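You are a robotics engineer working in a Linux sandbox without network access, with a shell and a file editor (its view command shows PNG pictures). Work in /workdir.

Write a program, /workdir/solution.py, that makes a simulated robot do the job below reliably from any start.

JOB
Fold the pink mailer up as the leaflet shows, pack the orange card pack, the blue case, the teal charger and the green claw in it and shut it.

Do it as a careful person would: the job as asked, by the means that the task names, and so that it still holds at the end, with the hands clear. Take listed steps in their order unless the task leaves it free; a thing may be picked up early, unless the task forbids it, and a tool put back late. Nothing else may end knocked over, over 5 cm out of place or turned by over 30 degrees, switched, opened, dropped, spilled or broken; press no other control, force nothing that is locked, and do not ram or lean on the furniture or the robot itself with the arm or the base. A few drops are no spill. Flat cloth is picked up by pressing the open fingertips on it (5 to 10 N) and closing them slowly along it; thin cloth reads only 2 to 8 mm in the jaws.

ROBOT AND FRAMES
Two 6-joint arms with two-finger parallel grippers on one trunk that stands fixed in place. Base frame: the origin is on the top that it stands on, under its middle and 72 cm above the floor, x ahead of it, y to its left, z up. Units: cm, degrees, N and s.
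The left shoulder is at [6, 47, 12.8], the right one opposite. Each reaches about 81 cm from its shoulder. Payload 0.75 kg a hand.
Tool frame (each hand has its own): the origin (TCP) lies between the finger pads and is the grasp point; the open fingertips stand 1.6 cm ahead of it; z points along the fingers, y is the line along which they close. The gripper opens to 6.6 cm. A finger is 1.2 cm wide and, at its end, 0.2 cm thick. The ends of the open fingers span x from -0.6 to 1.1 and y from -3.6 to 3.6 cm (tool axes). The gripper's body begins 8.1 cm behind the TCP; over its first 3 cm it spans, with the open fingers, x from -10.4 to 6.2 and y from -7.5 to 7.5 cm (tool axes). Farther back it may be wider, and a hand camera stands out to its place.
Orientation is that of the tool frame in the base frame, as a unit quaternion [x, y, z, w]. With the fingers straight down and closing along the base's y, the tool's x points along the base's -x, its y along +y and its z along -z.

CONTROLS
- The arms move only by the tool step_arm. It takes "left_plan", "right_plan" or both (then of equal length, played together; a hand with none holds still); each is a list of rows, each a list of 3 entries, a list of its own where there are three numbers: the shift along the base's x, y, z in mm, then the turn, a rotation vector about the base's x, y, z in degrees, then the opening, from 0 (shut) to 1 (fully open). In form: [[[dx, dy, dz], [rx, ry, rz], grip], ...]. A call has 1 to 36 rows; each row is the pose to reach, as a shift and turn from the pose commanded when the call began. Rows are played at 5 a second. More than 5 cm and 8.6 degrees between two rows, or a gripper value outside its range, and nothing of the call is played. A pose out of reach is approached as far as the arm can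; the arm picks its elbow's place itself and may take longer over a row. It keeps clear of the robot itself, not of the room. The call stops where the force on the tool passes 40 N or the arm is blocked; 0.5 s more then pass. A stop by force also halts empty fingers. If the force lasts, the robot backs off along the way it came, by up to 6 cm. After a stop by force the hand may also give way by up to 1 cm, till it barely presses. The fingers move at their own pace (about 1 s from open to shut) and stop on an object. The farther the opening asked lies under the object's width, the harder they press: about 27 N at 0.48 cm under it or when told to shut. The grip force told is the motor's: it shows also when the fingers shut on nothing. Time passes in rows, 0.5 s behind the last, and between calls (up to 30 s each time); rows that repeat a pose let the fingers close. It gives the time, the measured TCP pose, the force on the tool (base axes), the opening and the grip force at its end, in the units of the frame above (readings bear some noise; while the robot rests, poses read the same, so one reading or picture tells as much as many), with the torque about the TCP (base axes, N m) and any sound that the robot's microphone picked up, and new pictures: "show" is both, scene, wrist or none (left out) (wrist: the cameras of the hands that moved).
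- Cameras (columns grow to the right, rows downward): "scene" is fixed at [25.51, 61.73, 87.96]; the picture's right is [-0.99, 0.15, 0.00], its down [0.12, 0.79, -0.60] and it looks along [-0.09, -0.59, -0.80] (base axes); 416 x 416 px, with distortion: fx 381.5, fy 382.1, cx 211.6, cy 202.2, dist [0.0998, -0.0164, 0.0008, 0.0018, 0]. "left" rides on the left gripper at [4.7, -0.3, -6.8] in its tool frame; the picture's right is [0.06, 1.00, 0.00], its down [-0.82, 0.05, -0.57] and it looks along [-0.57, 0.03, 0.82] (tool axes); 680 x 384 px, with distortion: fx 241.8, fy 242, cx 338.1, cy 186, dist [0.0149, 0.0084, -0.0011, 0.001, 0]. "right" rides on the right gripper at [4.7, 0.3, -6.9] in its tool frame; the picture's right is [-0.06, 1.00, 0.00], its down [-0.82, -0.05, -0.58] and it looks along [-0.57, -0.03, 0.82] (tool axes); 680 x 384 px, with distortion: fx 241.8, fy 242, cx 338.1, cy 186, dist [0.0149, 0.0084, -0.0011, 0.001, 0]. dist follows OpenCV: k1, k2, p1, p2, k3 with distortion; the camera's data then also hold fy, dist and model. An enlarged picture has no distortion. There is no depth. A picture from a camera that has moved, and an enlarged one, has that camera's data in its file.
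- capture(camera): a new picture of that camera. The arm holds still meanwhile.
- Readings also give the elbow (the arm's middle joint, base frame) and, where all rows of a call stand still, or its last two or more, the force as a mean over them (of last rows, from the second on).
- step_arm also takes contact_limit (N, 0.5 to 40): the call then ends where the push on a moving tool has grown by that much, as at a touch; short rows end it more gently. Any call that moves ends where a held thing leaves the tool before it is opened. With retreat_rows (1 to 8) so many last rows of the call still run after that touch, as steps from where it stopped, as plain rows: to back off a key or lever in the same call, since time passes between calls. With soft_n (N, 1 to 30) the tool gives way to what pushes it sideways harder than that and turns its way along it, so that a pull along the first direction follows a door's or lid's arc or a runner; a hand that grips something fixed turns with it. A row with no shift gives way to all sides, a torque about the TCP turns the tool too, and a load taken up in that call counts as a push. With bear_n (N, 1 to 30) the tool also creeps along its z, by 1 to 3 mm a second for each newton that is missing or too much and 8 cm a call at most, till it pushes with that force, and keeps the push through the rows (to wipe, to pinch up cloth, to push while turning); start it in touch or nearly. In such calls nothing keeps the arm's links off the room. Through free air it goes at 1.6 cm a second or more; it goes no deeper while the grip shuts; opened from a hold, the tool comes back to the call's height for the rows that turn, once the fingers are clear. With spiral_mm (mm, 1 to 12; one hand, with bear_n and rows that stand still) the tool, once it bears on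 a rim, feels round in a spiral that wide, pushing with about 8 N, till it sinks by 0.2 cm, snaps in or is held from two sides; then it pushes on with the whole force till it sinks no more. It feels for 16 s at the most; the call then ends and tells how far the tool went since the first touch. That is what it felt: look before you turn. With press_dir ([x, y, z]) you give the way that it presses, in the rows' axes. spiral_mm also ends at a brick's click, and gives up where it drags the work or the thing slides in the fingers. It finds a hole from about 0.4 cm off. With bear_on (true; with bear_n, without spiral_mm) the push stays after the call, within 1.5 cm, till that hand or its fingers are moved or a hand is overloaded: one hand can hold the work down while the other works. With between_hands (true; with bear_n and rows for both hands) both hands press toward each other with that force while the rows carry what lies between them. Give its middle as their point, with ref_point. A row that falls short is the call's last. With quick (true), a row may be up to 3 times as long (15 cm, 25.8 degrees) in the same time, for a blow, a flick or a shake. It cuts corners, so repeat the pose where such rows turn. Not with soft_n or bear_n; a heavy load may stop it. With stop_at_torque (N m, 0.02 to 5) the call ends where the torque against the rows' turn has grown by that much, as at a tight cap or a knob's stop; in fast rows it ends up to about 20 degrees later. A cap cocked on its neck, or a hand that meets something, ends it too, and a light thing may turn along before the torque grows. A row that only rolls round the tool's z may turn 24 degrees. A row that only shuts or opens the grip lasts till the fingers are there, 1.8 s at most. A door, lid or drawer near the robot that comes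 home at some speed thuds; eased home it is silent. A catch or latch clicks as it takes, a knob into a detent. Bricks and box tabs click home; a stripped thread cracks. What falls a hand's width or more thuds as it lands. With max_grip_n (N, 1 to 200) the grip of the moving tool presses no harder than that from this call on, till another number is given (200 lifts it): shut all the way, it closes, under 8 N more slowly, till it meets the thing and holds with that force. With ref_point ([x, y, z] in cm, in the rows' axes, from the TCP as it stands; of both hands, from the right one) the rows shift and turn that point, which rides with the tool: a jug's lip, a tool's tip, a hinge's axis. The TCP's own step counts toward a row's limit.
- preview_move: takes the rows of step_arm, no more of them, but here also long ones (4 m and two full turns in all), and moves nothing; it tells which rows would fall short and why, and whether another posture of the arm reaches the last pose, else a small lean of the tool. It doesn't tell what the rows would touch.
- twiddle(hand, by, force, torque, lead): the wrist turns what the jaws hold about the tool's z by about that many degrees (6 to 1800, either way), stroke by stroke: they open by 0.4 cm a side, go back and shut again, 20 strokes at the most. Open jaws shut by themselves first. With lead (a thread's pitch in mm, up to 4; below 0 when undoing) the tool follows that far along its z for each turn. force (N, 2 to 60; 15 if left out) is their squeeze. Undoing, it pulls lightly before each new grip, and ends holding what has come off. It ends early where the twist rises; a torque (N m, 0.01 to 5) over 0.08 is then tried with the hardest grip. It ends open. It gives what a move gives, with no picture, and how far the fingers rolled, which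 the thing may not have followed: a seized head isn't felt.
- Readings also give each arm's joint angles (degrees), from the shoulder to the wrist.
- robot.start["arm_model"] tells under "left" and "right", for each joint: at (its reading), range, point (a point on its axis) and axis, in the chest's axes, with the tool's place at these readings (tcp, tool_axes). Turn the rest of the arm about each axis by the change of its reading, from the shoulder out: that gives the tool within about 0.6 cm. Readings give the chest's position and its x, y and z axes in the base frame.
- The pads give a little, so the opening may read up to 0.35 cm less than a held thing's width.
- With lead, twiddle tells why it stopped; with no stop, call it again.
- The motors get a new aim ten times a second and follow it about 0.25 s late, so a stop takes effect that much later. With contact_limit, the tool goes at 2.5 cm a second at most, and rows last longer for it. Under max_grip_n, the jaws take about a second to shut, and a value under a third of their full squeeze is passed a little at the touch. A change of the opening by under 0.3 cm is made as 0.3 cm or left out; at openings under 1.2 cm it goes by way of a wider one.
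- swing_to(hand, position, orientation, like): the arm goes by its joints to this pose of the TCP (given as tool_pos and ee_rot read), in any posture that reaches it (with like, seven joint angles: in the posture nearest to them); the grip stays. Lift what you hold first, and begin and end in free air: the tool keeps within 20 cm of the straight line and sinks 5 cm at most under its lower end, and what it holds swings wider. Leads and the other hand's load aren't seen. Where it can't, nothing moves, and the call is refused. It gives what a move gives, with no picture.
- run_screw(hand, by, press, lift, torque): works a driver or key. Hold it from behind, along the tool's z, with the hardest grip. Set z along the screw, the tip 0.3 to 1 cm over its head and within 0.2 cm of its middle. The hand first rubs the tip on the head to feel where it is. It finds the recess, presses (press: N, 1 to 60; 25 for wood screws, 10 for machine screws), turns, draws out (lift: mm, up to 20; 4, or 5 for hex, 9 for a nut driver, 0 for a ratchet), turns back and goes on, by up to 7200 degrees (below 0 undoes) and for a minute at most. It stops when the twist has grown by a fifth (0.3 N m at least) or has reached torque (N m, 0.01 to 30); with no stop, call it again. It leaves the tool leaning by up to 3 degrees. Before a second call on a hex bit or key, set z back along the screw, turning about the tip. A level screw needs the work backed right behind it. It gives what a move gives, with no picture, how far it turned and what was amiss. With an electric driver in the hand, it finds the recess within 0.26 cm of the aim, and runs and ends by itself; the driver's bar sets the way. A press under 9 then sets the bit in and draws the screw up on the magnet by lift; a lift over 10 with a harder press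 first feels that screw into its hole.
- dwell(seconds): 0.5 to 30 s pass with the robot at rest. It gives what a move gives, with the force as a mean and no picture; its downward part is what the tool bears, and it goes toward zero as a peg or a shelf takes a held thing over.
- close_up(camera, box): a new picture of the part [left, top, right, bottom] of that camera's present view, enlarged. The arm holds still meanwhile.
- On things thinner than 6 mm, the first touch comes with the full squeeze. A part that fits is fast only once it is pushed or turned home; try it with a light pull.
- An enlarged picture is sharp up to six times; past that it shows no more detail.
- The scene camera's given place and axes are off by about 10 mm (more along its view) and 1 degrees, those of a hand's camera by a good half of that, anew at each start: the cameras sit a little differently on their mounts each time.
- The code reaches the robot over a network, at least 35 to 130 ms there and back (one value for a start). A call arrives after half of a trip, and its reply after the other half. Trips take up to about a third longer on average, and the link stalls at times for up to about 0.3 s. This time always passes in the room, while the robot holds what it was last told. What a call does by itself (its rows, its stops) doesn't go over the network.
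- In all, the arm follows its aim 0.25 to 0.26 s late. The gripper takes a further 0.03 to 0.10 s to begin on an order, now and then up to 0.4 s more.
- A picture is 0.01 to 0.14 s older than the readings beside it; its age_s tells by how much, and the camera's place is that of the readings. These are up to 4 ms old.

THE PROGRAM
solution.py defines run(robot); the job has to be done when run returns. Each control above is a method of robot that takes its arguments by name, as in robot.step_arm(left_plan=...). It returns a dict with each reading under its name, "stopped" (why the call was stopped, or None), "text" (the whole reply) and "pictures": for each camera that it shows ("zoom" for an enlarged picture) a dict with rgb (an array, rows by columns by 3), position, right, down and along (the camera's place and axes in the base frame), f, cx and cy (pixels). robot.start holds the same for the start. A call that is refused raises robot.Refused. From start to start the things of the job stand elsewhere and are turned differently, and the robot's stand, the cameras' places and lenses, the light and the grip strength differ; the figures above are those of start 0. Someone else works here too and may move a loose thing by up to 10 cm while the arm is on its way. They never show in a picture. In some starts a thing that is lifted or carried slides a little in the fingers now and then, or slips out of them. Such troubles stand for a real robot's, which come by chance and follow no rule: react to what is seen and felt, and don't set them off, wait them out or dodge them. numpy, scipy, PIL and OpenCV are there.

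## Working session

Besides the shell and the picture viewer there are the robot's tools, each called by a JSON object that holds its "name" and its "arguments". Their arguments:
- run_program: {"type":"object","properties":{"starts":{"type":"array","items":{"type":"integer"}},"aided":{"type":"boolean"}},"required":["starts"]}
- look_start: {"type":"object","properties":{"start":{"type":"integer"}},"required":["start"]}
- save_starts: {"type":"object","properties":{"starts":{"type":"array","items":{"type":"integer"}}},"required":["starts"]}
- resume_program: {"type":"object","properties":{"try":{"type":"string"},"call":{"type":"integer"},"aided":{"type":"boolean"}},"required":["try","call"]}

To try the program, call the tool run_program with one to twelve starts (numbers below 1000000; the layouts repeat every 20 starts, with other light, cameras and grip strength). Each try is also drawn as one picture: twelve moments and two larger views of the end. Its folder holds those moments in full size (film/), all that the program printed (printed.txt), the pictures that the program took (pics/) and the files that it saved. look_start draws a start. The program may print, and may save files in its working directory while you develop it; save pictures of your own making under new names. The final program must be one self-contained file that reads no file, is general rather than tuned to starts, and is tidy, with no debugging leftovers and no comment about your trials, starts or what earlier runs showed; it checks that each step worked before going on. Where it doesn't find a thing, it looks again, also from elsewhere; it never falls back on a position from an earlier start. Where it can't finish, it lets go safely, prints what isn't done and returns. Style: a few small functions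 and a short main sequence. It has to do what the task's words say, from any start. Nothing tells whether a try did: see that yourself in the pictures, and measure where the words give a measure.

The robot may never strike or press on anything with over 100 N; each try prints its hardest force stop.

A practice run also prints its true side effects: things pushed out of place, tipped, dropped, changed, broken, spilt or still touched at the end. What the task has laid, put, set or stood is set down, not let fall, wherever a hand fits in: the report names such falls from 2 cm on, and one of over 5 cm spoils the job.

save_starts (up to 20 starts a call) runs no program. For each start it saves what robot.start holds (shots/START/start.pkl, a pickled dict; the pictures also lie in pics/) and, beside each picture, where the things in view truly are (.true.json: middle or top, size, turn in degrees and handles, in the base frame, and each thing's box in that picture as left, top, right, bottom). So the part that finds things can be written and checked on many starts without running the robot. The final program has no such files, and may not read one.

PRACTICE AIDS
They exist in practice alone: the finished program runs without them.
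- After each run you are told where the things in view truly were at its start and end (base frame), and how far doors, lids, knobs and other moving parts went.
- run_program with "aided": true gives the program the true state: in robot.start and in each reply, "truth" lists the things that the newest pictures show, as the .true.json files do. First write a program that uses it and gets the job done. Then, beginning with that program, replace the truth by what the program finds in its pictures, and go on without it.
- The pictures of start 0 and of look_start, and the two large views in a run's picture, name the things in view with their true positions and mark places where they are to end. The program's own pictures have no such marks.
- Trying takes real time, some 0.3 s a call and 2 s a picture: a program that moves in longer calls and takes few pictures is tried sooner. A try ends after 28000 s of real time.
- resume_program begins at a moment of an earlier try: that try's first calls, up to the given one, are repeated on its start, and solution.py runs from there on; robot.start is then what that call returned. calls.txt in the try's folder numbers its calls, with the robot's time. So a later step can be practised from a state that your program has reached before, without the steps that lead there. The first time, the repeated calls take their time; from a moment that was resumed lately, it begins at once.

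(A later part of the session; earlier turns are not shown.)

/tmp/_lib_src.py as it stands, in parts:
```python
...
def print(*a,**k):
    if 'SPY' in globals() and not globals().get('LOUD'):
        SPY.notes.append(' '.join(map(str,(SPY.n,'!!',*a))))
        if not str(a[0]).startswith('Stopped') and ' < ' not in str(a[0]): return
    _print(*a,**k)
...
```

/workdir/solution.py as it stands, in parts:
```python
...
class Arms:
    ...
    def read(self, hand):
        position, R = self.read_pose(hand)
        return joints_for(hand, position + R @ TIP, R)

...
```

{"name": "run_program", "arguments": {"starts": [254,290,291,292,293,294,295,296,297]}}

```text
start 254: the program ran to its end; ended at 1621 s after 668 calls; force stops 0; side effects: none; picture: runs/060_start254/film.png
truly, at the start (base frame, cm): pink mailer middle [13.9, -18.8, 0.2], turned 49.0 degrees; orange card pack middle [31.8, 14.1, 1.6], turned 49.0 degrees; blue case middle [38.2, 8.3, 1.6], turned 39.0 degrees; teal charger middle [48.5, -2.2, 1.7], turned 125.0 degrees; green claw middle [42.8, 2.5, 2.4], turned 53.0 degrees; small work board middle [40.0, 6.0, 0.3], turned 45.0 degrees; pink mailer right inner wall middle [27.6, -3.0, 0.2], turned to 0.0 degrees (shut 90.0, open 0.0); pink mailer right wall top middle [25.3, -5.6, 0.2], turned to 0.0 degrees (shut 90.0, open 0.0); pink mailer right front ear middle [30.0, -15.0, 0.2], turned to -0.0 degrees (shut 90.0, open 0.0); pink mailer right outer wall middle [23.0, -8.2, 0.2], turned to 0.0 degrees (shut 90.0, open 0.0); pink mailer front wall middle [21.2, -25.2, 0.2], turned to 0.0 degrees (shut 90.0, open 0.0); pink mailer right lid wing middle [6.9, 3.1, 0.2], turned to 0.0 degrees (shut 90.0, open 0.0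); pink mailer back wall middle [6.4, -12.4, 0.2], turned to -0.0 degrees (shut 90.0, open 0.0); pink mailer left front ear middle [12.3, -35.3, 0.2], turned to -0.0 degrees (shut 90.0, open 0.0); pink mailer left outer wall middle [4.7, -29.4, 0.2], turned to 0.0 degrees (shut 90.0, open 0.0); pink mailer left wall top middle [2.4, -32.0, 0.2], turned to 0.0 degrees (shut 90.0, open 0.0)
truly, at the end (base frame, cm): pink mailer middle [26.6, -15.8, 0.2], turned 138.0 degrees; orange card pack middle [31.8, 14.1, 1.6], turned 49.0 degrees; pink mailer inside top [26.4, -16.1, 0.3], turned 138.0 degrees; blue case middle [38.2, 8.3, 1.6], turned 39.0 degrees; teal charger middle [48.5, -2.2, 1.7], turned 125.0 degrees; green claw middle [42.8, 2.5, 2.4], turned 53.0 degrees; pink mailer left lid wing middle [25.0, -35.8, 9.1], turned to 0.2 degrees (shut 90.0, open 0.0); pink mailer tuck flap middle [11.6, -32.8, 15.3], turned to 0.0 degrees (shut 90.0, open 0.0); pink mailer left back ear middle [30.1, -28.0, 4.4], turned to 86.8 degrees (shut 90.0, open 0.0); pink mailer lid middle [16.1, -27.8, 9.0], turned to -0.6 degrees (shut 90.0, open 0.0); pink mailer left inner wall middle [42.3, -29.7, 0.2], turned to -0.0 degrees (shut 90.0, open 0.0); pink mailer left wall top middle [39.7, -27.4, 0.2], turned to -0.1 degrees (shut 90.0, open 0.0); pink mailer left outer wall middle [37.1, -25.1, 0.2], turned to 0.3 degrees (shut 90.0, open 0.0); pink mailer left front ear middle [37.2, -19.8, 3.5], turned to 88.3 degrees (shut 90.0, open 0.0); pink mailer back wall middle [20.7, -22.5, 2.3], turned to 43.8 degrees (shut 90.0, open 0.0); pink mailer right lid wing middle [7.0, -19.9, 9.0], turned to -0.6 degrees (shut 90.0, open 0.0)
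truly, parts that move: pink mailer right inner wall turns from 90 (shut) to 0 (open) degrees: 0 at the start, 0 to 119.7 on the way, 67 at the end; pink mailer right wall top turns from 90 (shut) to 0 (open) degrees: 0 at the start, -0.3 to 71.8 on the way, 35.4 at the end; pink mailer right front ear turns from 90 (shut) to 0 (open) degrees: -0 at the start, -27.7 to 158.4 on the way, 89.2 at the end; pink mailer right outer wall turns from 90 (shut) to 0 (open) degrees: 0 at the start, 0 to 90.4 on the way, 51.1 at the end; pink mailer front wall turns from 90 (shut) to 0 (open) degrees: 0 at the start, 0 to 146.4 on the way, 83.2 at the end; pink mailer right lid wing turns from 90 (shut) to 0 (open) degrees: 0 at the start, -1.4 to 0.3 on the way, -0.6 at the end; pink mailer back wall turns from 90 (shut) to 0 (open) degrees: -0 at the start, -0.1 to 90.9 on the way, 43.8 at the end; pink mailer left front ear turns from 90 (shut) to 0 (open) degrees: -0 at the start, -27.7 to 151 on the way, 88.3 at the end
folding the back ear-: the mailer seems to have moved
folding the back ear-: the mailer seems to have moved
folding the front ear+: no place on the table suits this step
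locking a side: the mailer cannot be made out
A side stays rolled, but its tabs were not heard to click.
pressing a side home: the mailer cannot be made out
Stopped: the mailer cannot be made out. Not done: fold the mailer, pack the orange card pack, pack the blue case, pack the teal charger, pack the green claw, shut the mailer.

start 290: the program ran to its end; ended at 1600 s after 663 calls; force stops 0; side effects: none; picture: runs/060_start290/film.png
truly, at the start (base frame, cm): pink mailer middle [20.0, -2.3, 0.2], turned 107.0 degrees; orange card pack middle [7.5, 32.5, 1.6], turned 94.0 degrees; pink mailer inside top [19.6, -2.4, 0.3], turned 107.0 degrees; blue case middle [16.1, 32.9, 1.6], turned 84.0 degrees; teal charger middle [30.9, 32.7, 1.7], turned 170.0 degrees; green claw middle [23.5, 32.0, 2.4], turned 98.0 degrees; small work board middle [19.0, 32.5, 0.3], turned 90.0 degrees; pink mailer left inner wall middle [26.0, -22.3, 0.2], turned to 0.0 degrees (shut 90.0, open 0.0); pink mailer left wall top middle [25.0, -19.0, 0.2], turned to 0.0 degrees (shut 90.0, open 0.0); pink mailer left outer wall middle [24.0, -15.7, 0.2], turned to 0.0 degrees (shut 90.0, open 0.0); pink mailer left front ear middle [33.1, -12.4, 0.2], turned to -0.0 degrees (shut 90.0, open 0.0); pink mailer right front ear middle [25.3, 13.4, 0.2], turned to -0.0 degrees (shut 90.0, open 0.0); pink mailer right inner wall middle [13.9, 17.7, 0.2], turned to 0.0 degrees (shut 90.0, open 0.0); pink mailer left back ear middle [14.6, -18.0, 0.2], turned to 0.0 degrees (shut 90.0, open 0.0); pink mailer right wall top middle [14.9, 14.4, 0.2], turned to 0.0 degrees (shut 90.0, open 0.0)
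truly, at the end (base frame, cm): pink mailer middle [29.8, 2.2, 0.2], turned 119.0 degrees; small work board middle [19.0, 32.5, 0.3], turned 90.0 degrees; pink mailer right front ear middle [28.0, 13.1, 3.2], turned to 89.6 degrees (shut 90.0, open 0.0); pink mailer right wall top middle [24.7, 11.4, 6.5], turned to 88.3 degrees (shut 90.0, open 0.0); pink mailer right outer wall middle [24.6, 11.7, 3.3], turned to 89.6 degrees (shut 90.0, open 0.0); pink mailer right inner wall middle [24.9, 11.0, 3.4], turned to 91.0 degrees (shut 90.0, open 0.0); pink mailer right lid wing middle [25.2, 10.6, 3.9], turned to 92.0 degrees (shut 90.0, open 0.0); pink mailer left wall top middle [34.9, -7.1, 6.5], turned to 85.2 degrees (shut 90.0, open 0.0)
truly, parts that move: pink mailer left inner wall turns from 90 (shut) to 0 (open) degrees: 0 at the start, 0 to 108.7 on the way, 94.2 at the end; pink mailer left wall top turns from 90 (shut) to 0 (open) degrees: 0 at the start, 0 to 94 on the way, 85.2 at the end; pink mailer left outer wall turns from 90 (shut) to 0 (open) degrees: 0 at the start, 0 to 89.9 on the way, 89.6 at the end; pink mailer left front ear turns from 90 (shut) to 0 (open) degrees: -0 at the start, -27.9 to 148.2 on the way, 89.6 at the end; pink mailer right front ear turns from 90 (shut) to 0 (open) degrees: -0 at the start, -27.9 to 148.5 on the way, 89.6 at the end; pink mailer right inner wall turns from 90 (shut) to 0 (open) degrees: 0 at the start, 0 to 111.7 on the way, 91 at the end; pink mailer left back ear turns from 90 (shut) to 0 (open) degrees: 0 at the start, 0 to 152.9 on the way, 89.6 at the end; pink mailer right wall top turns from 90 (shut) to 0 (open) degrees: 0 at the start, -0.1 to 98.4 on the way, 88.3 at the end

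start 291: the program ran to its end; ended at 1988 s after 762 calls; force stops 1, the hardest at 40 N; side effects: none; picture: runs/060_start291/film.png
truly, at the start (base frame, cm): pink mailer middle [22.4, -18.0, 0.2], turned 71.0 degrees; orange card pack middle [36.2, 16.5, 1.6], turned 49.0 degrees; pink mailer inside top [22.0, -17.8, 0.3], turned 71.0 degrees; blue case middle [42.6, 10.7, 1.6], turned 39.0 degrees; teal charger middle [52.9, 0.2, 1.7], turned 125.0 degrees; green claw middle [47.2, 4.9, 2.4], turned 53.0 degrees; small work board middle [44.4, 8.4, 0.3], turned 45.0 degrees; pink mailer front wall middle [31.6, -21.2, 0.2], turned to 0.0 degrees (shut 90.0, open 0.0); pink mailer right front ear middle [36.0, -8.5, 0.2], turned to -0.0 degrees (shut 90.0, open 0.0); pink mailer right inner wall middle [29.4, 1.8, 0.2], turned to 0.0 degrees (shut 90.0, open 0.0); pink mailer right outer wall middle [27.1, -4.8, 0.2], turned to 0.0 degrees (shut 90.0, open 0.0); pink mailer right wall top middle [28.2, -1.5, 0.2], turned to 0.0 degrees (shut 90.0, open 0.0); pink mailer back wall middle [13.2, -14.7, 0.2], turned to -0.0 degrees (shut 90.0, open 0.0); pink mailer right back ear middle [17.8, -2.0, 0.2], turned to 0.0 degrees (shut 90.0, open 0.0); pink mailer left front ear middle [27.1, -33.9, 0.2], turned to -0.0 degrees (shut 90.0, open 0.0); pink mailer left outer wall middle [17.8, -31.2, 0.2], turned to 0.0 degrees (shut 90.0, open 0.0)
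truly, at the end (base frame, cm): pink mailer middle [31.4, -13.8, 0.2], turned 48.0 degrees; pink mailer inside top [31.1, -13.5, 0.3], turned 48.0 degrees; pink mailer left wall top middle [24.3, -21.6, 6.5], turned to 86.9 degrees (shut 90.0, open 0.0); pink mailer left outer wall middle [24.1, -21.8, 3.3], turned to 89.6 degrees (shut 90.0, open 0.0); pink mailer left lid wing middle [25.0, -20.9, 3.9], turned to 92.6 degrees (shut 90.0, open 0.0); pink mailer left inner wall middle [24.5, -21.3, 3.4], turned to 92.4 degrees (shut 90.0, open 0.0); pink mailer front wall middle [36.3, -18.3, 3.3], turned to 89.2 degrees (shut 90.0, open 0.0); pink mailer tuck flap middle [36.1, -18.1, 3.2], turned to 88.8 degrees (shut 90.0, open 0.0); pink mailer lid middle [31.4, -13.8, 6.2], turned to 90.8 degrees (shut 90.0, open 0.0); pink mailer back wall middle [26.5, -9.4, 3.3], turned to 91.2 degrees (shut 90.0, open 0.0)
truly, parts that move: pink mailer front wall turns from 90 (shut) to 0 (open) degrees: 0 at the start, 0 to 146.9 on the way, 89.2 at the end; pink mailer right front ear turns from 90 (shut) to 0 (open) degrees: -0 at the start, -27.9 to 156.7 on the way, 89.6 at the end; pink mailer right inner wall turns from 90 (shut) to 0 (open) degrees: 0 at the start, 0 to 111.4 on the way, 88.7 at the end; pink mailer right outer wall turns from 90 (shut) to 0 (open) degrees: 0 at the start, 0 to 90.4 on the way, 89.6 at the end; pink mailer right wall top turns from 90 (shut) to 0 (open) degrees: 0 at the start, -0.1 to 99.1 on the way, 90.7 at the end; pink mailer back wall turns from 90 (shut) to 0 (open) degrees: -0 at the start, -0.1 to 91.2 on the way, 91.2 at the end; pink mailer right back ear turns from 90 (shut) to 0 (open) degrees: 0 at the start, 0 to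 151.7 on the way, 89.6 at the end; pink mailer left front ear turns from 90 (shut) to 0 (open) degrees: -0 at the start, -27.9 to 156.9 on the way, 89.6 at the end
folding the back ear-: stopped in row 8 (right hand): the force on the tool passed its limit at 40 N (the readings are from after the stop); the commanded pose is now the measured one

start 292: the program ran to its end; ended at 1698 s after 699 calls; force stops 0; side effects: none; picture: runs/060_start292/film.png
truly, at the start (base frame, cm): pink mailer middle [27.8, -3.7, 0.2], turned 85.0 degrees; orange card pack middle [7.5, 31.7, 1.6], turned 96.0 degrees; pink mailer inside top [27.4, -3.6, 0.3], turned 85.0 degrees; blue case middle [16.2, 32.4, 1.6], turned 86.0 degrees; teal charger middle [30.9, 32.7, 1.7], turned 172.0 degrees; green claw middle [23.6, 31.7, 2.4], turned 100.0 degrees; pink mailer left inner wall middle [25.8, -24.5, 0.2], turned to 0.0 degrees (shut 90.0, open 0.0); pink mailer left front ear middle [36.1, -18.0, 0.2], turned to -0.0 degrees (shut 90.0, open 0.0); pink mailer left wall top middle [26.1, -21.1, 0.2], turned to 0.0 degrees (shut 90.0, open 0.0); small work board middle [19.0, 32.1, 0.3], turned 92.0 degrees; pink mailer left outer wall middle [26.4, -17.6, 0.2], turned to 0.0 degrees (shut 90.0, open 0.0); pink mailer left back ear middle [16.9, -16.2, 0.2], turned to 0.0 degrees (shut 90.0, open 0.0); pink mailer right inner wall middle [29.8, 17.2, 0.2], turned to 0.0 degrees (shut 90.0, open 0.0)
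truly, at the end (base frame, cm): small work board middle [19.0, 32.1, 0.3], turned 92.0 degrees; pink mailer right front ear middle [28.2, 12.5, 3.2], turned to 89.6 degrees (shut 90.0, open 0.0); pink mailer right wall top middle [24.9, 10.9, 6.5], turned to 89.7 degrees (shut 90.0, open 0.0); pink mailer right outer wall middle [24.7, 11.2, 3.3], turned to 89.6 degrees (shut 90.0, open 0.0); pink mailer left wall top middle [34.0, -8.1, 6.5], turned to 89.3 degrees (shut 90.0, open 0.0); pink mailer right inner wall middle [25.1, 10.5, 3.4], turned to 89.6 degrees (shut 90.0, open 0.0); pink mailer right lid wing middle [25.3, 10.1, 3.9], turned to 92.5 degrees (shut 90.0, open 0.0); pink mailer left outer wall middle [34.2, -8.4, 3.3], turned to 89.6 degrees (shut 90.0, open 0.0); pink mailer left inner wall middle [33.9, -7.7, 3.4], turned to 90.0 degrees (shut 90.0, open 0.0); pink mailer left lid wing middle [33.7, -7.3, 3.9], turned to 89.1 degrees (shut 90.0, open 0.0)
truly, parts that move: pink mailer left inner wall turns from 90 (shut) to 0 (open) degrees: 0 at the start, 0 to 107.4 on the way, 90 at the end; pink mailer left front ear turns from 90 (shut) to 0 (open) degrees: -0 at the start, -26.5 to 148.7 on the way, 89.6 at the end; pink mailer left wall top turns from 90 (shut) to 0 (open) degrees: 0 at the start, -0.2 to 98.6 on the way, 89.3 at the end; pink mailer left outer wall turns from 90 (shut) to 0 (open) degrees: 0 at the start, 0 to 89.9 on the way, 89.6 at the end; pink mailer left back ear turns from 90 (shut) to 0 (open) degrees: 0 at the start, 0 to 150.7 on the way, 89.6 at the end; pink mailer right inner wall turns from 90 (shut) to 0 (open) degrees: 0 at the start, 0 to 109.7 on the way, 89.6 at the end; pink mailer right wall top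 turns from 90 (shut) to 0 (open) degrees: 0 at the start, 0 to 92.5 on the way, 89.7 at the end; pink mailer right outer wall turns from 90 (shut) to 0 (open) degrees: 0 at the start, 0 to 90 on the way, 89.6 at the end

start 293: the program ran to its end; ended at 1817 s after 717 calls; force stops 0; side effects: none; picture: runs/060_start293/film.png
truly, at the start (base frame, cm): pink mailer middle [24.0, -19.3, 0.2], turned 50.0 degrees; orange card pack middle [35.4, 17.7, 1.6], turned 49.0 degrees; pink mailer inside top [23.7, -19.0, 0.3], turned 50.0 degrees; blue case middle [41.7, 11.8, 1.6], turned 39.0 degrees; teal charger middle [52.0, 1.3, 1.7], turned 125.0 degrees; green claw middle [46.3, 6.0, 2.4], turned 53.0 degrees; pink mailer right outer wall middle [33.0, -8.6, 0.2], turned to 0.0 degrees (shut 90.0, open 0.0); pink mailer right front ear middle [40.1, -15.2, 0.2], turned to -0.0 degrees (shut 90.0, open 0.0); pink mailer right wall top middle [35.3, -5.9, 0.2], turned to 0.0 degrees (shut 90.0, open 0.0); pink mailer front wall middle [31.5, -25.6, 0.2], turned to 0.0 degrees (shut 90.0, open 0.0); pink mailer right inner wall middle [37.5, -3.3, 0.2], turned to 0.0 degrees (shut 90.0, open 0.0); pink mailer right back ear middle [25.3, -2.8, 0.2], turned to 0.0 degrees (shut 90.0, open 0.0); pink mailer back wall middle [16.5, -13.0, 0.2], turned to -0.0 degrees (shut 90.0, open 0.0); small work board middle [43.5, 9.5, 0.3], turned 45.0 degrees; pink mailer left outer wall middle [15.0, -30.0, 0.2], turned to 0.0 degrees (shut 90.0, open 0.0); pink mailer left front ear middle [22.7, -35.8, 0.2], turned to -0.0 degrees (shut 90.0, open 0.0)
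truly, at the end (base frame, cm): pink mailer inside top [30.5, -13.7, 0.3], turned 46.0 degrees; pink mailer left front ear middle [26.1, -24.1, 3.2], turned to 89.6 degrees (shut 90.0, open 0.0); pink mailer left wall top middle [23.5, -21.6, 6.5], turned to 85.8 degrees (shut 90.0, open 0.0); pink mailer left outer wall middle [23.2, -21.8, 3.3], turned to 89.6 degrees (shut 90.0, open 0.0); pink mailer left lid wing middle [24.0, -21.0, 3.9], turned to 89.1 degrees (shut 90.0, open 0.0); pink mailer left inner wall middle [23.7, -21.3, 3.4], turned to 93.5 degrees (shut 90.0, open 0.0); pink mailer front wall middle [35.6, -18.6, 3.3], turned to 89.2 degrees (shut 90.0, open 0.0); pink mailer tuck flap middle [35.4, -18.4, 3.2], turned to 88.8 degrees (shut 90.0, open 0.0); pink mailer lid middle [30.7, -14.0, 6.2], turned to 90.8 degrees (shut 90.0, open 0.0); pink mailer back wall middle [26.0, -9.4, 3.3], turned to 91.2 degrees (shut 90.0, open 0.0)
truly, parts that move: pink mailer right outer wall turns from 90 (shut) to 0 (open) degrees: 0 at the start, 0 to 90.4 on the way, 89.6 at the end; pink mailer right front ear turns from 90 (shut) to 0 (open) degrees: -0 at the start, -31.7 to 154.2 on the way, 89.6 at the end; pink mailer right wall top turns from 90 (shut) to 0 (open) degrees: 0 at the start, 0 to 98.6 on the way, 86.8 at the end; pink mailer front wall turns from 90 (shut) to 0 (open) degrees: 0 at the start, 0 to 148 on the way, 89.2 at the end; pink mailer right inner wall turns from 90 (shut) to 0 (open) degrees: 0 at the start, 0 to 111.3 on the way, 92.5 at the end; pink mailer right back ear turns from 90 (shut) to 0 (open) degrees: 0 at the start, 0 to 152.6 on the way, 89.6 at the end; pink mailer back wall turns from 90 (shut) to 0 (open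) degrees: -0 at the start, -0.1 to 91.2 on the way, 91.2 at the end; pink mailer left outer wall turns from 90 (shut) to 0 (open) degrees: 0 at the start, 0 to 90 on the way, 89.6 at the end

start 294: the program ran to its end; ended at 2076 s after 795 calls; force stops 0; side effects: none; picture: runs/060_start294/film.png
truly, at the start (base frame, cm): pink mailer middle [13.9, -18.8, 0.2], turned 49.0 degrees; orange card pack middle [31.8, 14.1, 1.6], turned 49.0 degrees; blue case middle [38.2, 8.3, 1.6], turned 39.0 degrees; teal charger middle [48.5, -2.2, 1.7], turned 125.0 degrees; green claw middle [42.8, 2.5, 2.4], turned 53.0 degrees; pink mailer right inner wall middle [27.6, -3.0, 0.2], turned to 0.0 degrees (shut 90.0, open 0.0); pink mailer right wall top middle [25.3, -5.6, 0.2], turned to 0.0 degrees (shut 90.0, open 0.0); pink mailer right front ear middle [30.0, -15.0, 0.2], turned to -0.0 degrees (shut 90.0, open 0.0); small work board middle [40.0, 6.0, 0.3], turned 45.0 degrees; pink mailer right outer wall middle [23.0, -8.2, 0.2], turned to 0.0 degrees (shut 90.0, open 0.0); pink mailer front wall middle [21.2, -25.2, 0.2], turned to 0.0 degrees (shut 90.0, open 0.0); pink mailer right back ear middle [15.4, -2.3, 0.2], turned to 0.0 degrees (shut 90.0, open 0.0); pink mailer right lid wing middle [6.9, 3.1, 0.2], turned to 0.0 degrees (shut 90.0, open 0.0); pink mailer left front ear middle [12.3, -35.3, 0.2], turned to -0.0 degrees (shut 90.0, open 0.0); pink mailer back wall middle [6.4, -12.4, 0.2], turned to -0.0 degrees (shut 90.0, open 0.0); pink mailer left outer wall middle [4.7, -29.4, 0.2], turned to 0.0 degrees (shut 90.0, open 0.0)
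truly, at the end (base frame, cm): pink mailer middle [32.0, -18.8, 0.2], turned 49.0 degrees; pink mailer inside top [31.7, -18.6, 0.3], turned 49.0 degrees; pink mailer left wall top middle [25.1, -26.8, 6.5], turned to 87.9 degrees (shut 90.0, open 0.0); pink mailer left front ear middle [27.9, -29.2, 3.2], turned to 89.6 degrees (shut 90.0, open 0.0); pink mailer left lid wing middle [25.7, -26.1, 3.9], turned to 91.4 degrees (shut 90.0, open 0.0); pink mailer left outer wall middle [24.8, -27.0, 3.3], turned to 89.6 degrees (shut 90.0, open 0.0); pink mailer left inner wall middle [25.3, -26.5, 3.4], turned to 91.4 degrees (shut 90.0, open 0.0); pink mailer front wall middle [37.0, -23.2, 3.3], turned to 89.2 degrees (shut 90.0, open 0.0); pink mailer tuck flap middle [36.8, -23.0, 3.2], turned to 88.8 degrees (shut 90.0, open 0.0); pink mailer lid middle [31.9, -18.8, 6.2], turned to 90.8 degrees (shut 90.0, open 0.0); pink mailer back wall middle [27.0, -14.5, 3.3], turned to 91.2 degrees (shut 90.0, open 0.0); pink mailer right wall top middle [38.9, -10.9, 6.5], turned to 89.3 degrees (shut 90.0, open 0.0); pink mailer right front ear middle [41.7, -13.3, 3.2], turned to 89.6 degrees (shut 90.0, open 0.0); pink mailer right lid wing middle [38.4, -11.5, 3.9], turned to 89.1 degrees (shut 90.0, open 0.0); pink mailer right inner wall middle [38.6, -11.2, 3.4], turned to 90.0 degrees (shut 90.0, open 0.0); pink mailer right outer wall middle [39.1, -10.6, 3.3], turned to 89.6 degrees (shut 90.0, open 0.0)
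truly, parts that move: pink mailer right inner wall turns from 90 (shut) to 0 (open) degrees: 0 at the start, 0 to 109.7 on the way, 90 at the end; pink mailer right wall top turns from 90 (shut) to 0 (open) degrees: 0 at the start, -0.3 to 99.1 on the way, 89.3 at the end; pink mailer right front ear turns from 90 (shut) to 0 (open) degrees: -0 at the start, -25.9 to 156.1 on the way, 89.6 at the end; pink mailer right outer wall turns from 90 (shut) to 0 (open) degrees: 0 at the start, 0 to 90.2 on the way, 89.6 at the end; pink mailer front wall turns from 90 (shut) to 0 (open) degrees: 0 at the start, 0 to 145.8 on the way, 89.2 at the end; pink mailer right back ear turns from 90 (shut) to 0 (open) degrees: 0 at the start, 0 to 149.5 on the way, 89.6 at the end; pink mailer right lid wing turns from 90 (shut) to 0 (open) degrees: 0 at the start, 0 to 150.3 on the way, 89.1 at the end; pink mailer left front ear turns from 90 (shut) to 0 (open) degrees: -0 at the start, -25.9 to 144.9 on the way, 89.6 at the end

start 295: the program ran to its end; ended at 1634 s after 675 calls; force stops 0; side effects: none; picture: runs/060_start295/film.png
truly, at the start (base frame, cm): pink mailer middle [24.5, -4.6, 0.2], turned 83.0 degrees; orange card pack middle [7.5, 32.5, 1.6], turned 94.0 degrees; pink mailer inside top [24.1, -4.6, 0.3], turned 83.0 degrees; blue case middle [16.2, 32.9, 1.6], turned 84.0 degrees; teal charger middle [30.9, 32.7, 1.7], turned 170.0 degrees; green claw middle [23.5, 32.0, 2.4], turned 98.0 degrees; pink mailer front wall middle [34.2, -5.8, 0.2], turned to 0.0 degrees (shut 90.0, open 0.0); pink mailer right outer wall middle [26.3, 9.2, 0.2], turned to 0.0 degrees (shut 90.0, open 0.0); pink mailer right front ear middle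 [35.8, 7.5, 0.2], turned to -0.0 degrees (shut 90.0, open 0.0); pink mailer right wall top middle [26.7, 12.7, 0.2], turned to 0.0 degrees (shut 90.0, open 0.0); pink mailer back wall middle [14.8, -3.4, 0.2], turned to -0.0 degrees (shut 90.0, open 0.0); pink mailer right back ear middle [16.6, 9.9, 0.2], turned to 0.0 degrees (shut 90.0, open 0.0); pink mailer right inner wall middle [27.1, 16.1, 0.2], turned to 0.0 degrees (shut 90.0, open 0.0); pink mailer left outer wall middle [22.8, -18.5, 0.2], turned to 0.0 degrees (shut 90.0, open 0.0); pink mailer left front ear middle [32.5, -19.2, 0.2], turned to -0.0 degrees (shut 90.0, open 0.0); pink mailer left back ear middle [13.3, -16.8, 0.2], turned to 0.0 degrees (shut 90.0, open 0.0)
truly, at the end (base frame, cm): pink mailer middle [28.8, 1.0, 0.2], turned 117.0 degrees; small work board middle [19.0, 32.5, 0.3], turned 90.0 degrees; pink mailer right front ear middle [27.3, 12.0, 3.2], turned to 89.6 degrees (shut 90.0, open 0.0); pink mailer right wall top middle [24.0, 10.4, 6.5], turned to 88.9 degrees (shut 90.0, open 0.0); pink mailer right outer wall middle [23.8, 10.7, 3.3], turned to 89.6 degrees (shut 90.0, open 0.0); pink mailer left wall top middle [33.6, -8.4, 6.5], turned to 90.0 degrees (shut 90.0, open 0.0); pink mailer right lid wing middle [24.4, 9.7, 3.9], turned to 89.1 degrees (shut 90.0, open 0.0); pink mailer left outer wall middle [33.7, -8.7, 3.3], turned to 89.6 degrees (shut 90.0, open 0.0); pink mailer left inner wall middle [33.4, -8.0, 3.4], turned to 89.4 degrees (shut 90.0, open 0.0); pink mailer left lid wing middle [33.2, -7.7, 3.9], turned to 89.1 degrees (shut 90.0, open 0.0)
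truly, parts that move: pink mailer front wall turns from 90 (shut) to 0 (open) degrees: 0 at the start, 0 to 147.7 on the way, 89.2 at the end; pink mailer right outer wall turns from 90 (shut) to 0 (open) degrees: 0 at the start, 0 to 89.8 on the way, 89.6 at the end; pink mailer right front ear turns from 90 (shut) to 0 (open) degrees: -0 at the start, -30.4 to 151.4 on the way, 89.6 at the end; pink mailer right wall top turns from 90 (shut) to 0 (open) degrees: 0 at the start, 0 to 98.6 on the way, 88.9 at the end; pink mailer back wall turns from 90 (shut) to 0 (open) degrees: -0 at the start, -0 to 91.2 on the way, 91.2 at the end; pink mailer right back ear turns from 90 (shut) to 0 (open) degrees: 0 at the start, 0 to 153.1 on the way, 89.6 at the end; pink mailer right inner wall turns from 90 (shut) to 0 (open) degrees: 0 at the start, 0 to 105.5 on the way, 90.4 at the end; pink mailer left outer wall turns from 90 (shut) to 0 (open) degrees: 0 at the start, 0 to 89.8 on the way, 89.6 at the end

start 296: the program ran to its end; ended at 1900 s after 747 calls; force stops 0; side effects: none; picture: runs/060_start296/film.png
truly, at the start (base frame, cm): pink mailer middle [15.1, -21.4, 0.2], turned 37.0 degrees; orange card pack middle [31.8, 14.1, 1.6], turned 49.0 degrees; pink mailer inside top [14.9, -21.1, 0.3], turned 37.0 degrees; blue case middle [38.2, 8.3, 1.6], turned 39.0 degrees; teal charger middle [48.5, -2.2, 1.7], turned 125.0 degrees; green claw middle [42.8, 2.5, 2.4], turned 53.0 degrees; small work board middle [40.0, 6.0, 0.3], turned 45.0 degrees; pink mailer right inner wall middle [31.8, -8.7, 0.2], turned to 0.0 degrees (shut 90.0, open 0.0); pink mailer right wall top middle [29.0, -10.8, 0.2], turned to 0.0 degrees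 (shut 90.0, open 0.0); pink mailer right back ear middle [20.0, -5.5, 0.2], turned to 0.0 degrees (shut 90.0, open 0.0); pink mailer right outer wall middle [26.3, -12.9, 0.2], turned to 0.0 degrees (shut 90.0, open 0.0); pink mailer right lid wing middle [12.8, 1.5, 0.2], turned to 0.0 degrees (shut 90.0, open 0.0); pink mailer right front ear middle [31.7, -20.9, 0.2], turned to -0.0 degrees (shut 90.0, open 0.0); pink mailer front wall middle [21.1, -29.2, 0.2], turned to 0.0 degrees (shut 90.0, open 0.0); pink mailer back wall middle [9.2, -13.6, 0.2], turned to -0.0 degrees (shut 90.0, open 0.0); pink mailer lid middle [3.3, -6.0, 0.2], turned to 0.0 degrees (shut 90.0, open 0.0)
truly, at the end (base frame, cm): pink mailer middle [33.1, -19.0, 0.2], turned 50.0 degrees; pink mailer inside top [32.8, -18.7, 0.3], turned 50.0 degrees; pink mailer left wall top middle [26.4, -27.0, 6.5], turned to 88.8 degrees (shut 90.0, open 0.0); pink mailer left outer wall middle [26.2, -27.3, 3.3], turned to 89.6 degrees (shut 90.0, open 0.0); pink mailer left lid wing middle [26.9, -26.5, 3.9], turned to 89.1 degrees (shut 90.0, open 0.0); pink mailer left inner wall middle [26.6, -26.7, 3.4], turned to 90.5 degrees (shut 90.0, open 0.0); pink mailer front wall middle [38.3, -23.3, 3.3], turned to 89.2 degrees (shut 90.0, open 0.0); pink mailer tuck flap middle [38.0, -23.1, 3.2], turned to 88.8 degrees (shut 90.0, open 0.0); pink mailer lid middle [33.1, -19.0, 6.2], turned to 90.8 degrees (shut 90.0, open 0.0); pink mailer back wall middle [28.1, -14.7, 3.3], turned to 91.2 degrees (shut 90.0, open 0.0); pink mailer right wall top middle [39.9, -10.9, 6.4], turned to 93.0 degrees (shut 90.0, open 0.0); pink mailer right lid wing middle [39.4, -11.7, 3.9], turned to 92.4 degrees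 (shut 90.0, open 0.0); pink mailer right inner wall middle [39.7, -11.2, 3.3], turned to 86.4 degrees (shut 90.0, open 0.0); pink mailer right outer wall middle [40.1, -10.7, 3.3], turned to 89.6 degrees (shut 90.0, open 0.0)
truly, parts that move: pink mailer right inner wall turns from 90 (shut) to 0 (open) degrees: 0 at the start, 0 to 105.2 on the way, 86.4 at the end; pink mailer right wall top turns from 90 (shut) to 0 (open) degrees: 0 at the start, -0.3 to 98.4 on the way, 93 at the end; pink mailer right back ear turns from 90 (shut) to 0 (open) degrees: 0 at the start, 0 to 149.8 on the way, 89.6 at the end; pink mailer right outer wall turns from 90 (shut) to 0 (open) degrees: 0 at the start, 0 to 90.3 on the way, 89.6 at the end; pink mailer right lid wing turns from 90 (shut) to 0 (open) degrees: 0 at the start, 0 to 157.8 on the way, 92.4 at the end; pink mailer right front ear turns from 90 (shut) to 0 (open) degrees: -0 at the start, -27.9 to 154.8 on the way, 89.6 at the end; pink mailer front wall turns from 90 (shut) to 0 (open) degrees: 0 at the start, 0 to 146.9 on the way, 89.2 at the end; pink mailer back wall turns from 90 (shut) to 0 (open) degrees: -0 at the start, -0.1 to 91.2 on the way, 91.2 at the end

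start 297: the program ran to its end; ended at 1857 s after 738 calls; force stops 0; side effects: none; picture: runs/060_start297/film.png
truly, at the start (base frame, cm): pink mailer middle [18.6, -19.9, 0.2], turned 31.0 degrees; orange card pack middle [35.4, 17.7, 1.6], turned 48.0 degrees; pink mailer inside top [18.4, -19.5, 0.3], turned 31.0 degrees; blue case middle [41.7, 11.7, 1.6], turned 38.0 degrees; teal charger middle [51.7, 1.0, 1.7], turned 124.0 degrees; green claw middle [46.1, 5.8, 2.4], turned 52.0 degrees; small work board middle [43.4, 9.4, 0.3], turned 44.0 degrees; pink mailer right lid wing middle [19.0, 3.1, 0.2], turned to 0.0 degrees (shut 90.0, open 0.0); pink mailer right back ear middle [25.3, -4.7, 0.2], turned to 0.0 degrees (shut 90.0, open 0.0); pink mailer right inner wall middle [36.6, -9.2, 0.2], turned to 0.0 degrees (shut 90.0, open 0.0); pink mailer right outer wall middle [30.7, -12.8, 0.2], turned to 0.0 degrees (shut 90.0, open 0.0); pink mailer right front ear middle [35.1, -21.3, 0.2], turned to -0.0 degrees (shut 90.0, open 0.0); pink mailer right wall top middle [33.7, -11.0, 0.2], turned to 0.0 degrees (shut 90.0, open 0.0); pink mailer front wall middle [23.6, -28.3, 0.2], turned to 0.0 degrees (shut 90.0, open 0.0); pink mailer back wall middle [13.6, -11.4, 0.2], turned to -0.0 degrees (shut 90.0, open 0.0); pink mailer lid middle [8.7, -3.1, 0.2], turned to 0.0 degrees (shut 90.0, open 0.0)
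truly, at the end (base frame, cm): pink mailer inside top [31.9, -15.1, 0.3], turned 46.0 degrees; pink mailer left wall top middle [24.8, -22.9, 6.5], turned to 87.5 degrees (shut 90.0, open 0.0); pink mailer left outer wall middle [24.6, -23.1, 3.3], turned to 89.6 degrees (shut 90.0, open 0.0); pink mailer left lid wing middle [25.5, -22.3, 3.9], turned to 90.7 degrees (shut 90.0, open 0.0); pink mailer left inner wall middle [25.1, -22.6, 3.4], turned to 91.8 degrees (shut 90.0, open 0.0); pink mailer front wall middle [37.0, -20.0, 3.3], turned to 89.2 degrees (shut 90.0, open 0.0); pink mailer tuck flap middle [36.7, -19.8, 3.2], turned to 88.8 degrees (shut 90.0, open 0.0); pink mailer lid middle [32.1, -15.3, 6.2], turned to 90.8 degrees (shut 90.0, open 0.0); pink mailer back wall middle [27.4, -10.8, 3.3], turned to 91.2 degrees (shut 90.0, open 0.0); pink mailer right wall top middle [39.5, -7.8, 6.5], turned to 89.0 degrees (shut 90.0, open 0.0); pink mailer right lid wing middle [38.9, -8.4, 3.9], turned to 90.4 degrees (shut 90.0, open 0.0); pink mailer right inner wall middle [39.2, -8.1, 3.4], turned to 90.3 degrees (shut 90.0, open 0.0)
truly, parts that move: pink mailer right lid wing turns from 90 (shut) to 0 (open) degrees: 0 at the start, 0 to 155.1 on the way, 90.4 at the end; pink mailer right back ear turns from 90 (shut) to 0 (open) degrees: 0 at the start, 0 to 151.5 on the way, 89.6 at the end; pink mailer right inner wall turns from 90 (shut) to 0 (open) degrees: 0 at the start, 0 to 110.3 on the way, 90.3 at the end; pink mailer right outer wall turns from 90 (shut) to 0 (open) degrees: 0 at the start, 0 to 90.4 on the way, 89.6 at the end; pink mailer right front ear turns from 90 (shut) to 0 (open) degrees: -0 at the start, -28.4 to 157.7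 on the way, 89.6 at the end; pink mailer right wall top turns from 90 (shut) to 0 (open) degrees: 0 at the start, 0 to 98.9 on the way, 89 at the end; pink mailer front wall turns from 90 (shut) to 0 (open) degrees: 0 at the start, 0 to 147.2 on the way, 89.2 at the end; pink mailer back wall turns from 90 (shut) to 0 (open) degrees: -0 at the start, -0.1 to 91.2 on the way, 91.2 at the end
```

```bash
cd /workdir; ls -d runs/060_*; python3 -c "import ast;ast.parse(open('solution.py').read());print('parses')"; python3 - <<'E'
import glob
from PIL import Image, ImageDraw
ds=sorted(d for d in glob.glob('runs/060_*') if glob.glob(d+'/film/*.png'))
ims=[]
for d in ds:
    f=sorted(glob.glob(d+'/film/*.png'))[-1]
    im=Image.open(f).convert('RGB'); print(f,im.size)
    im.thumbnail((560,560)); ImageDraw.Draw(im).text((6,20),d,fill=(255,0,0)); ims.append(im)
w,h=ims[0].size
M=Image.new('RGB',(3*w,((len(ims)+2)//3)*h))
for i,im in enumerate(ims): M.paste(im,((i%3)*w,(i//3)*h))
M.save('/tmp/final_montage.png')
E
```

```text
runs/060_start254
runs/060_start290
runs/060_start291
runs/060_start292
runs/060_start293
runs/060_start294
runs/060_start295
runs/060_start296
runs/060_start297
parses
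runs/060_start254/film/11_1621s.png (640, 400)
runs/060_start290/film/11_1600s.png (640, 400)
runs/060_start291/film/11_1988s.png (640, 400)
runs/060_start292/film/11_1698s.png (640, 400)
runs/060_start293/film/11_1817s.png (640, 400)
runs/060_start294/film/11_2076s.png (640, 400)
runs/060_start295/film/11_1634s.png (640, 400)
runs/060_start296/film/11_1900s.png (640, 400)
runs/060_start297/film/11_1857s.png (640, 400)
```

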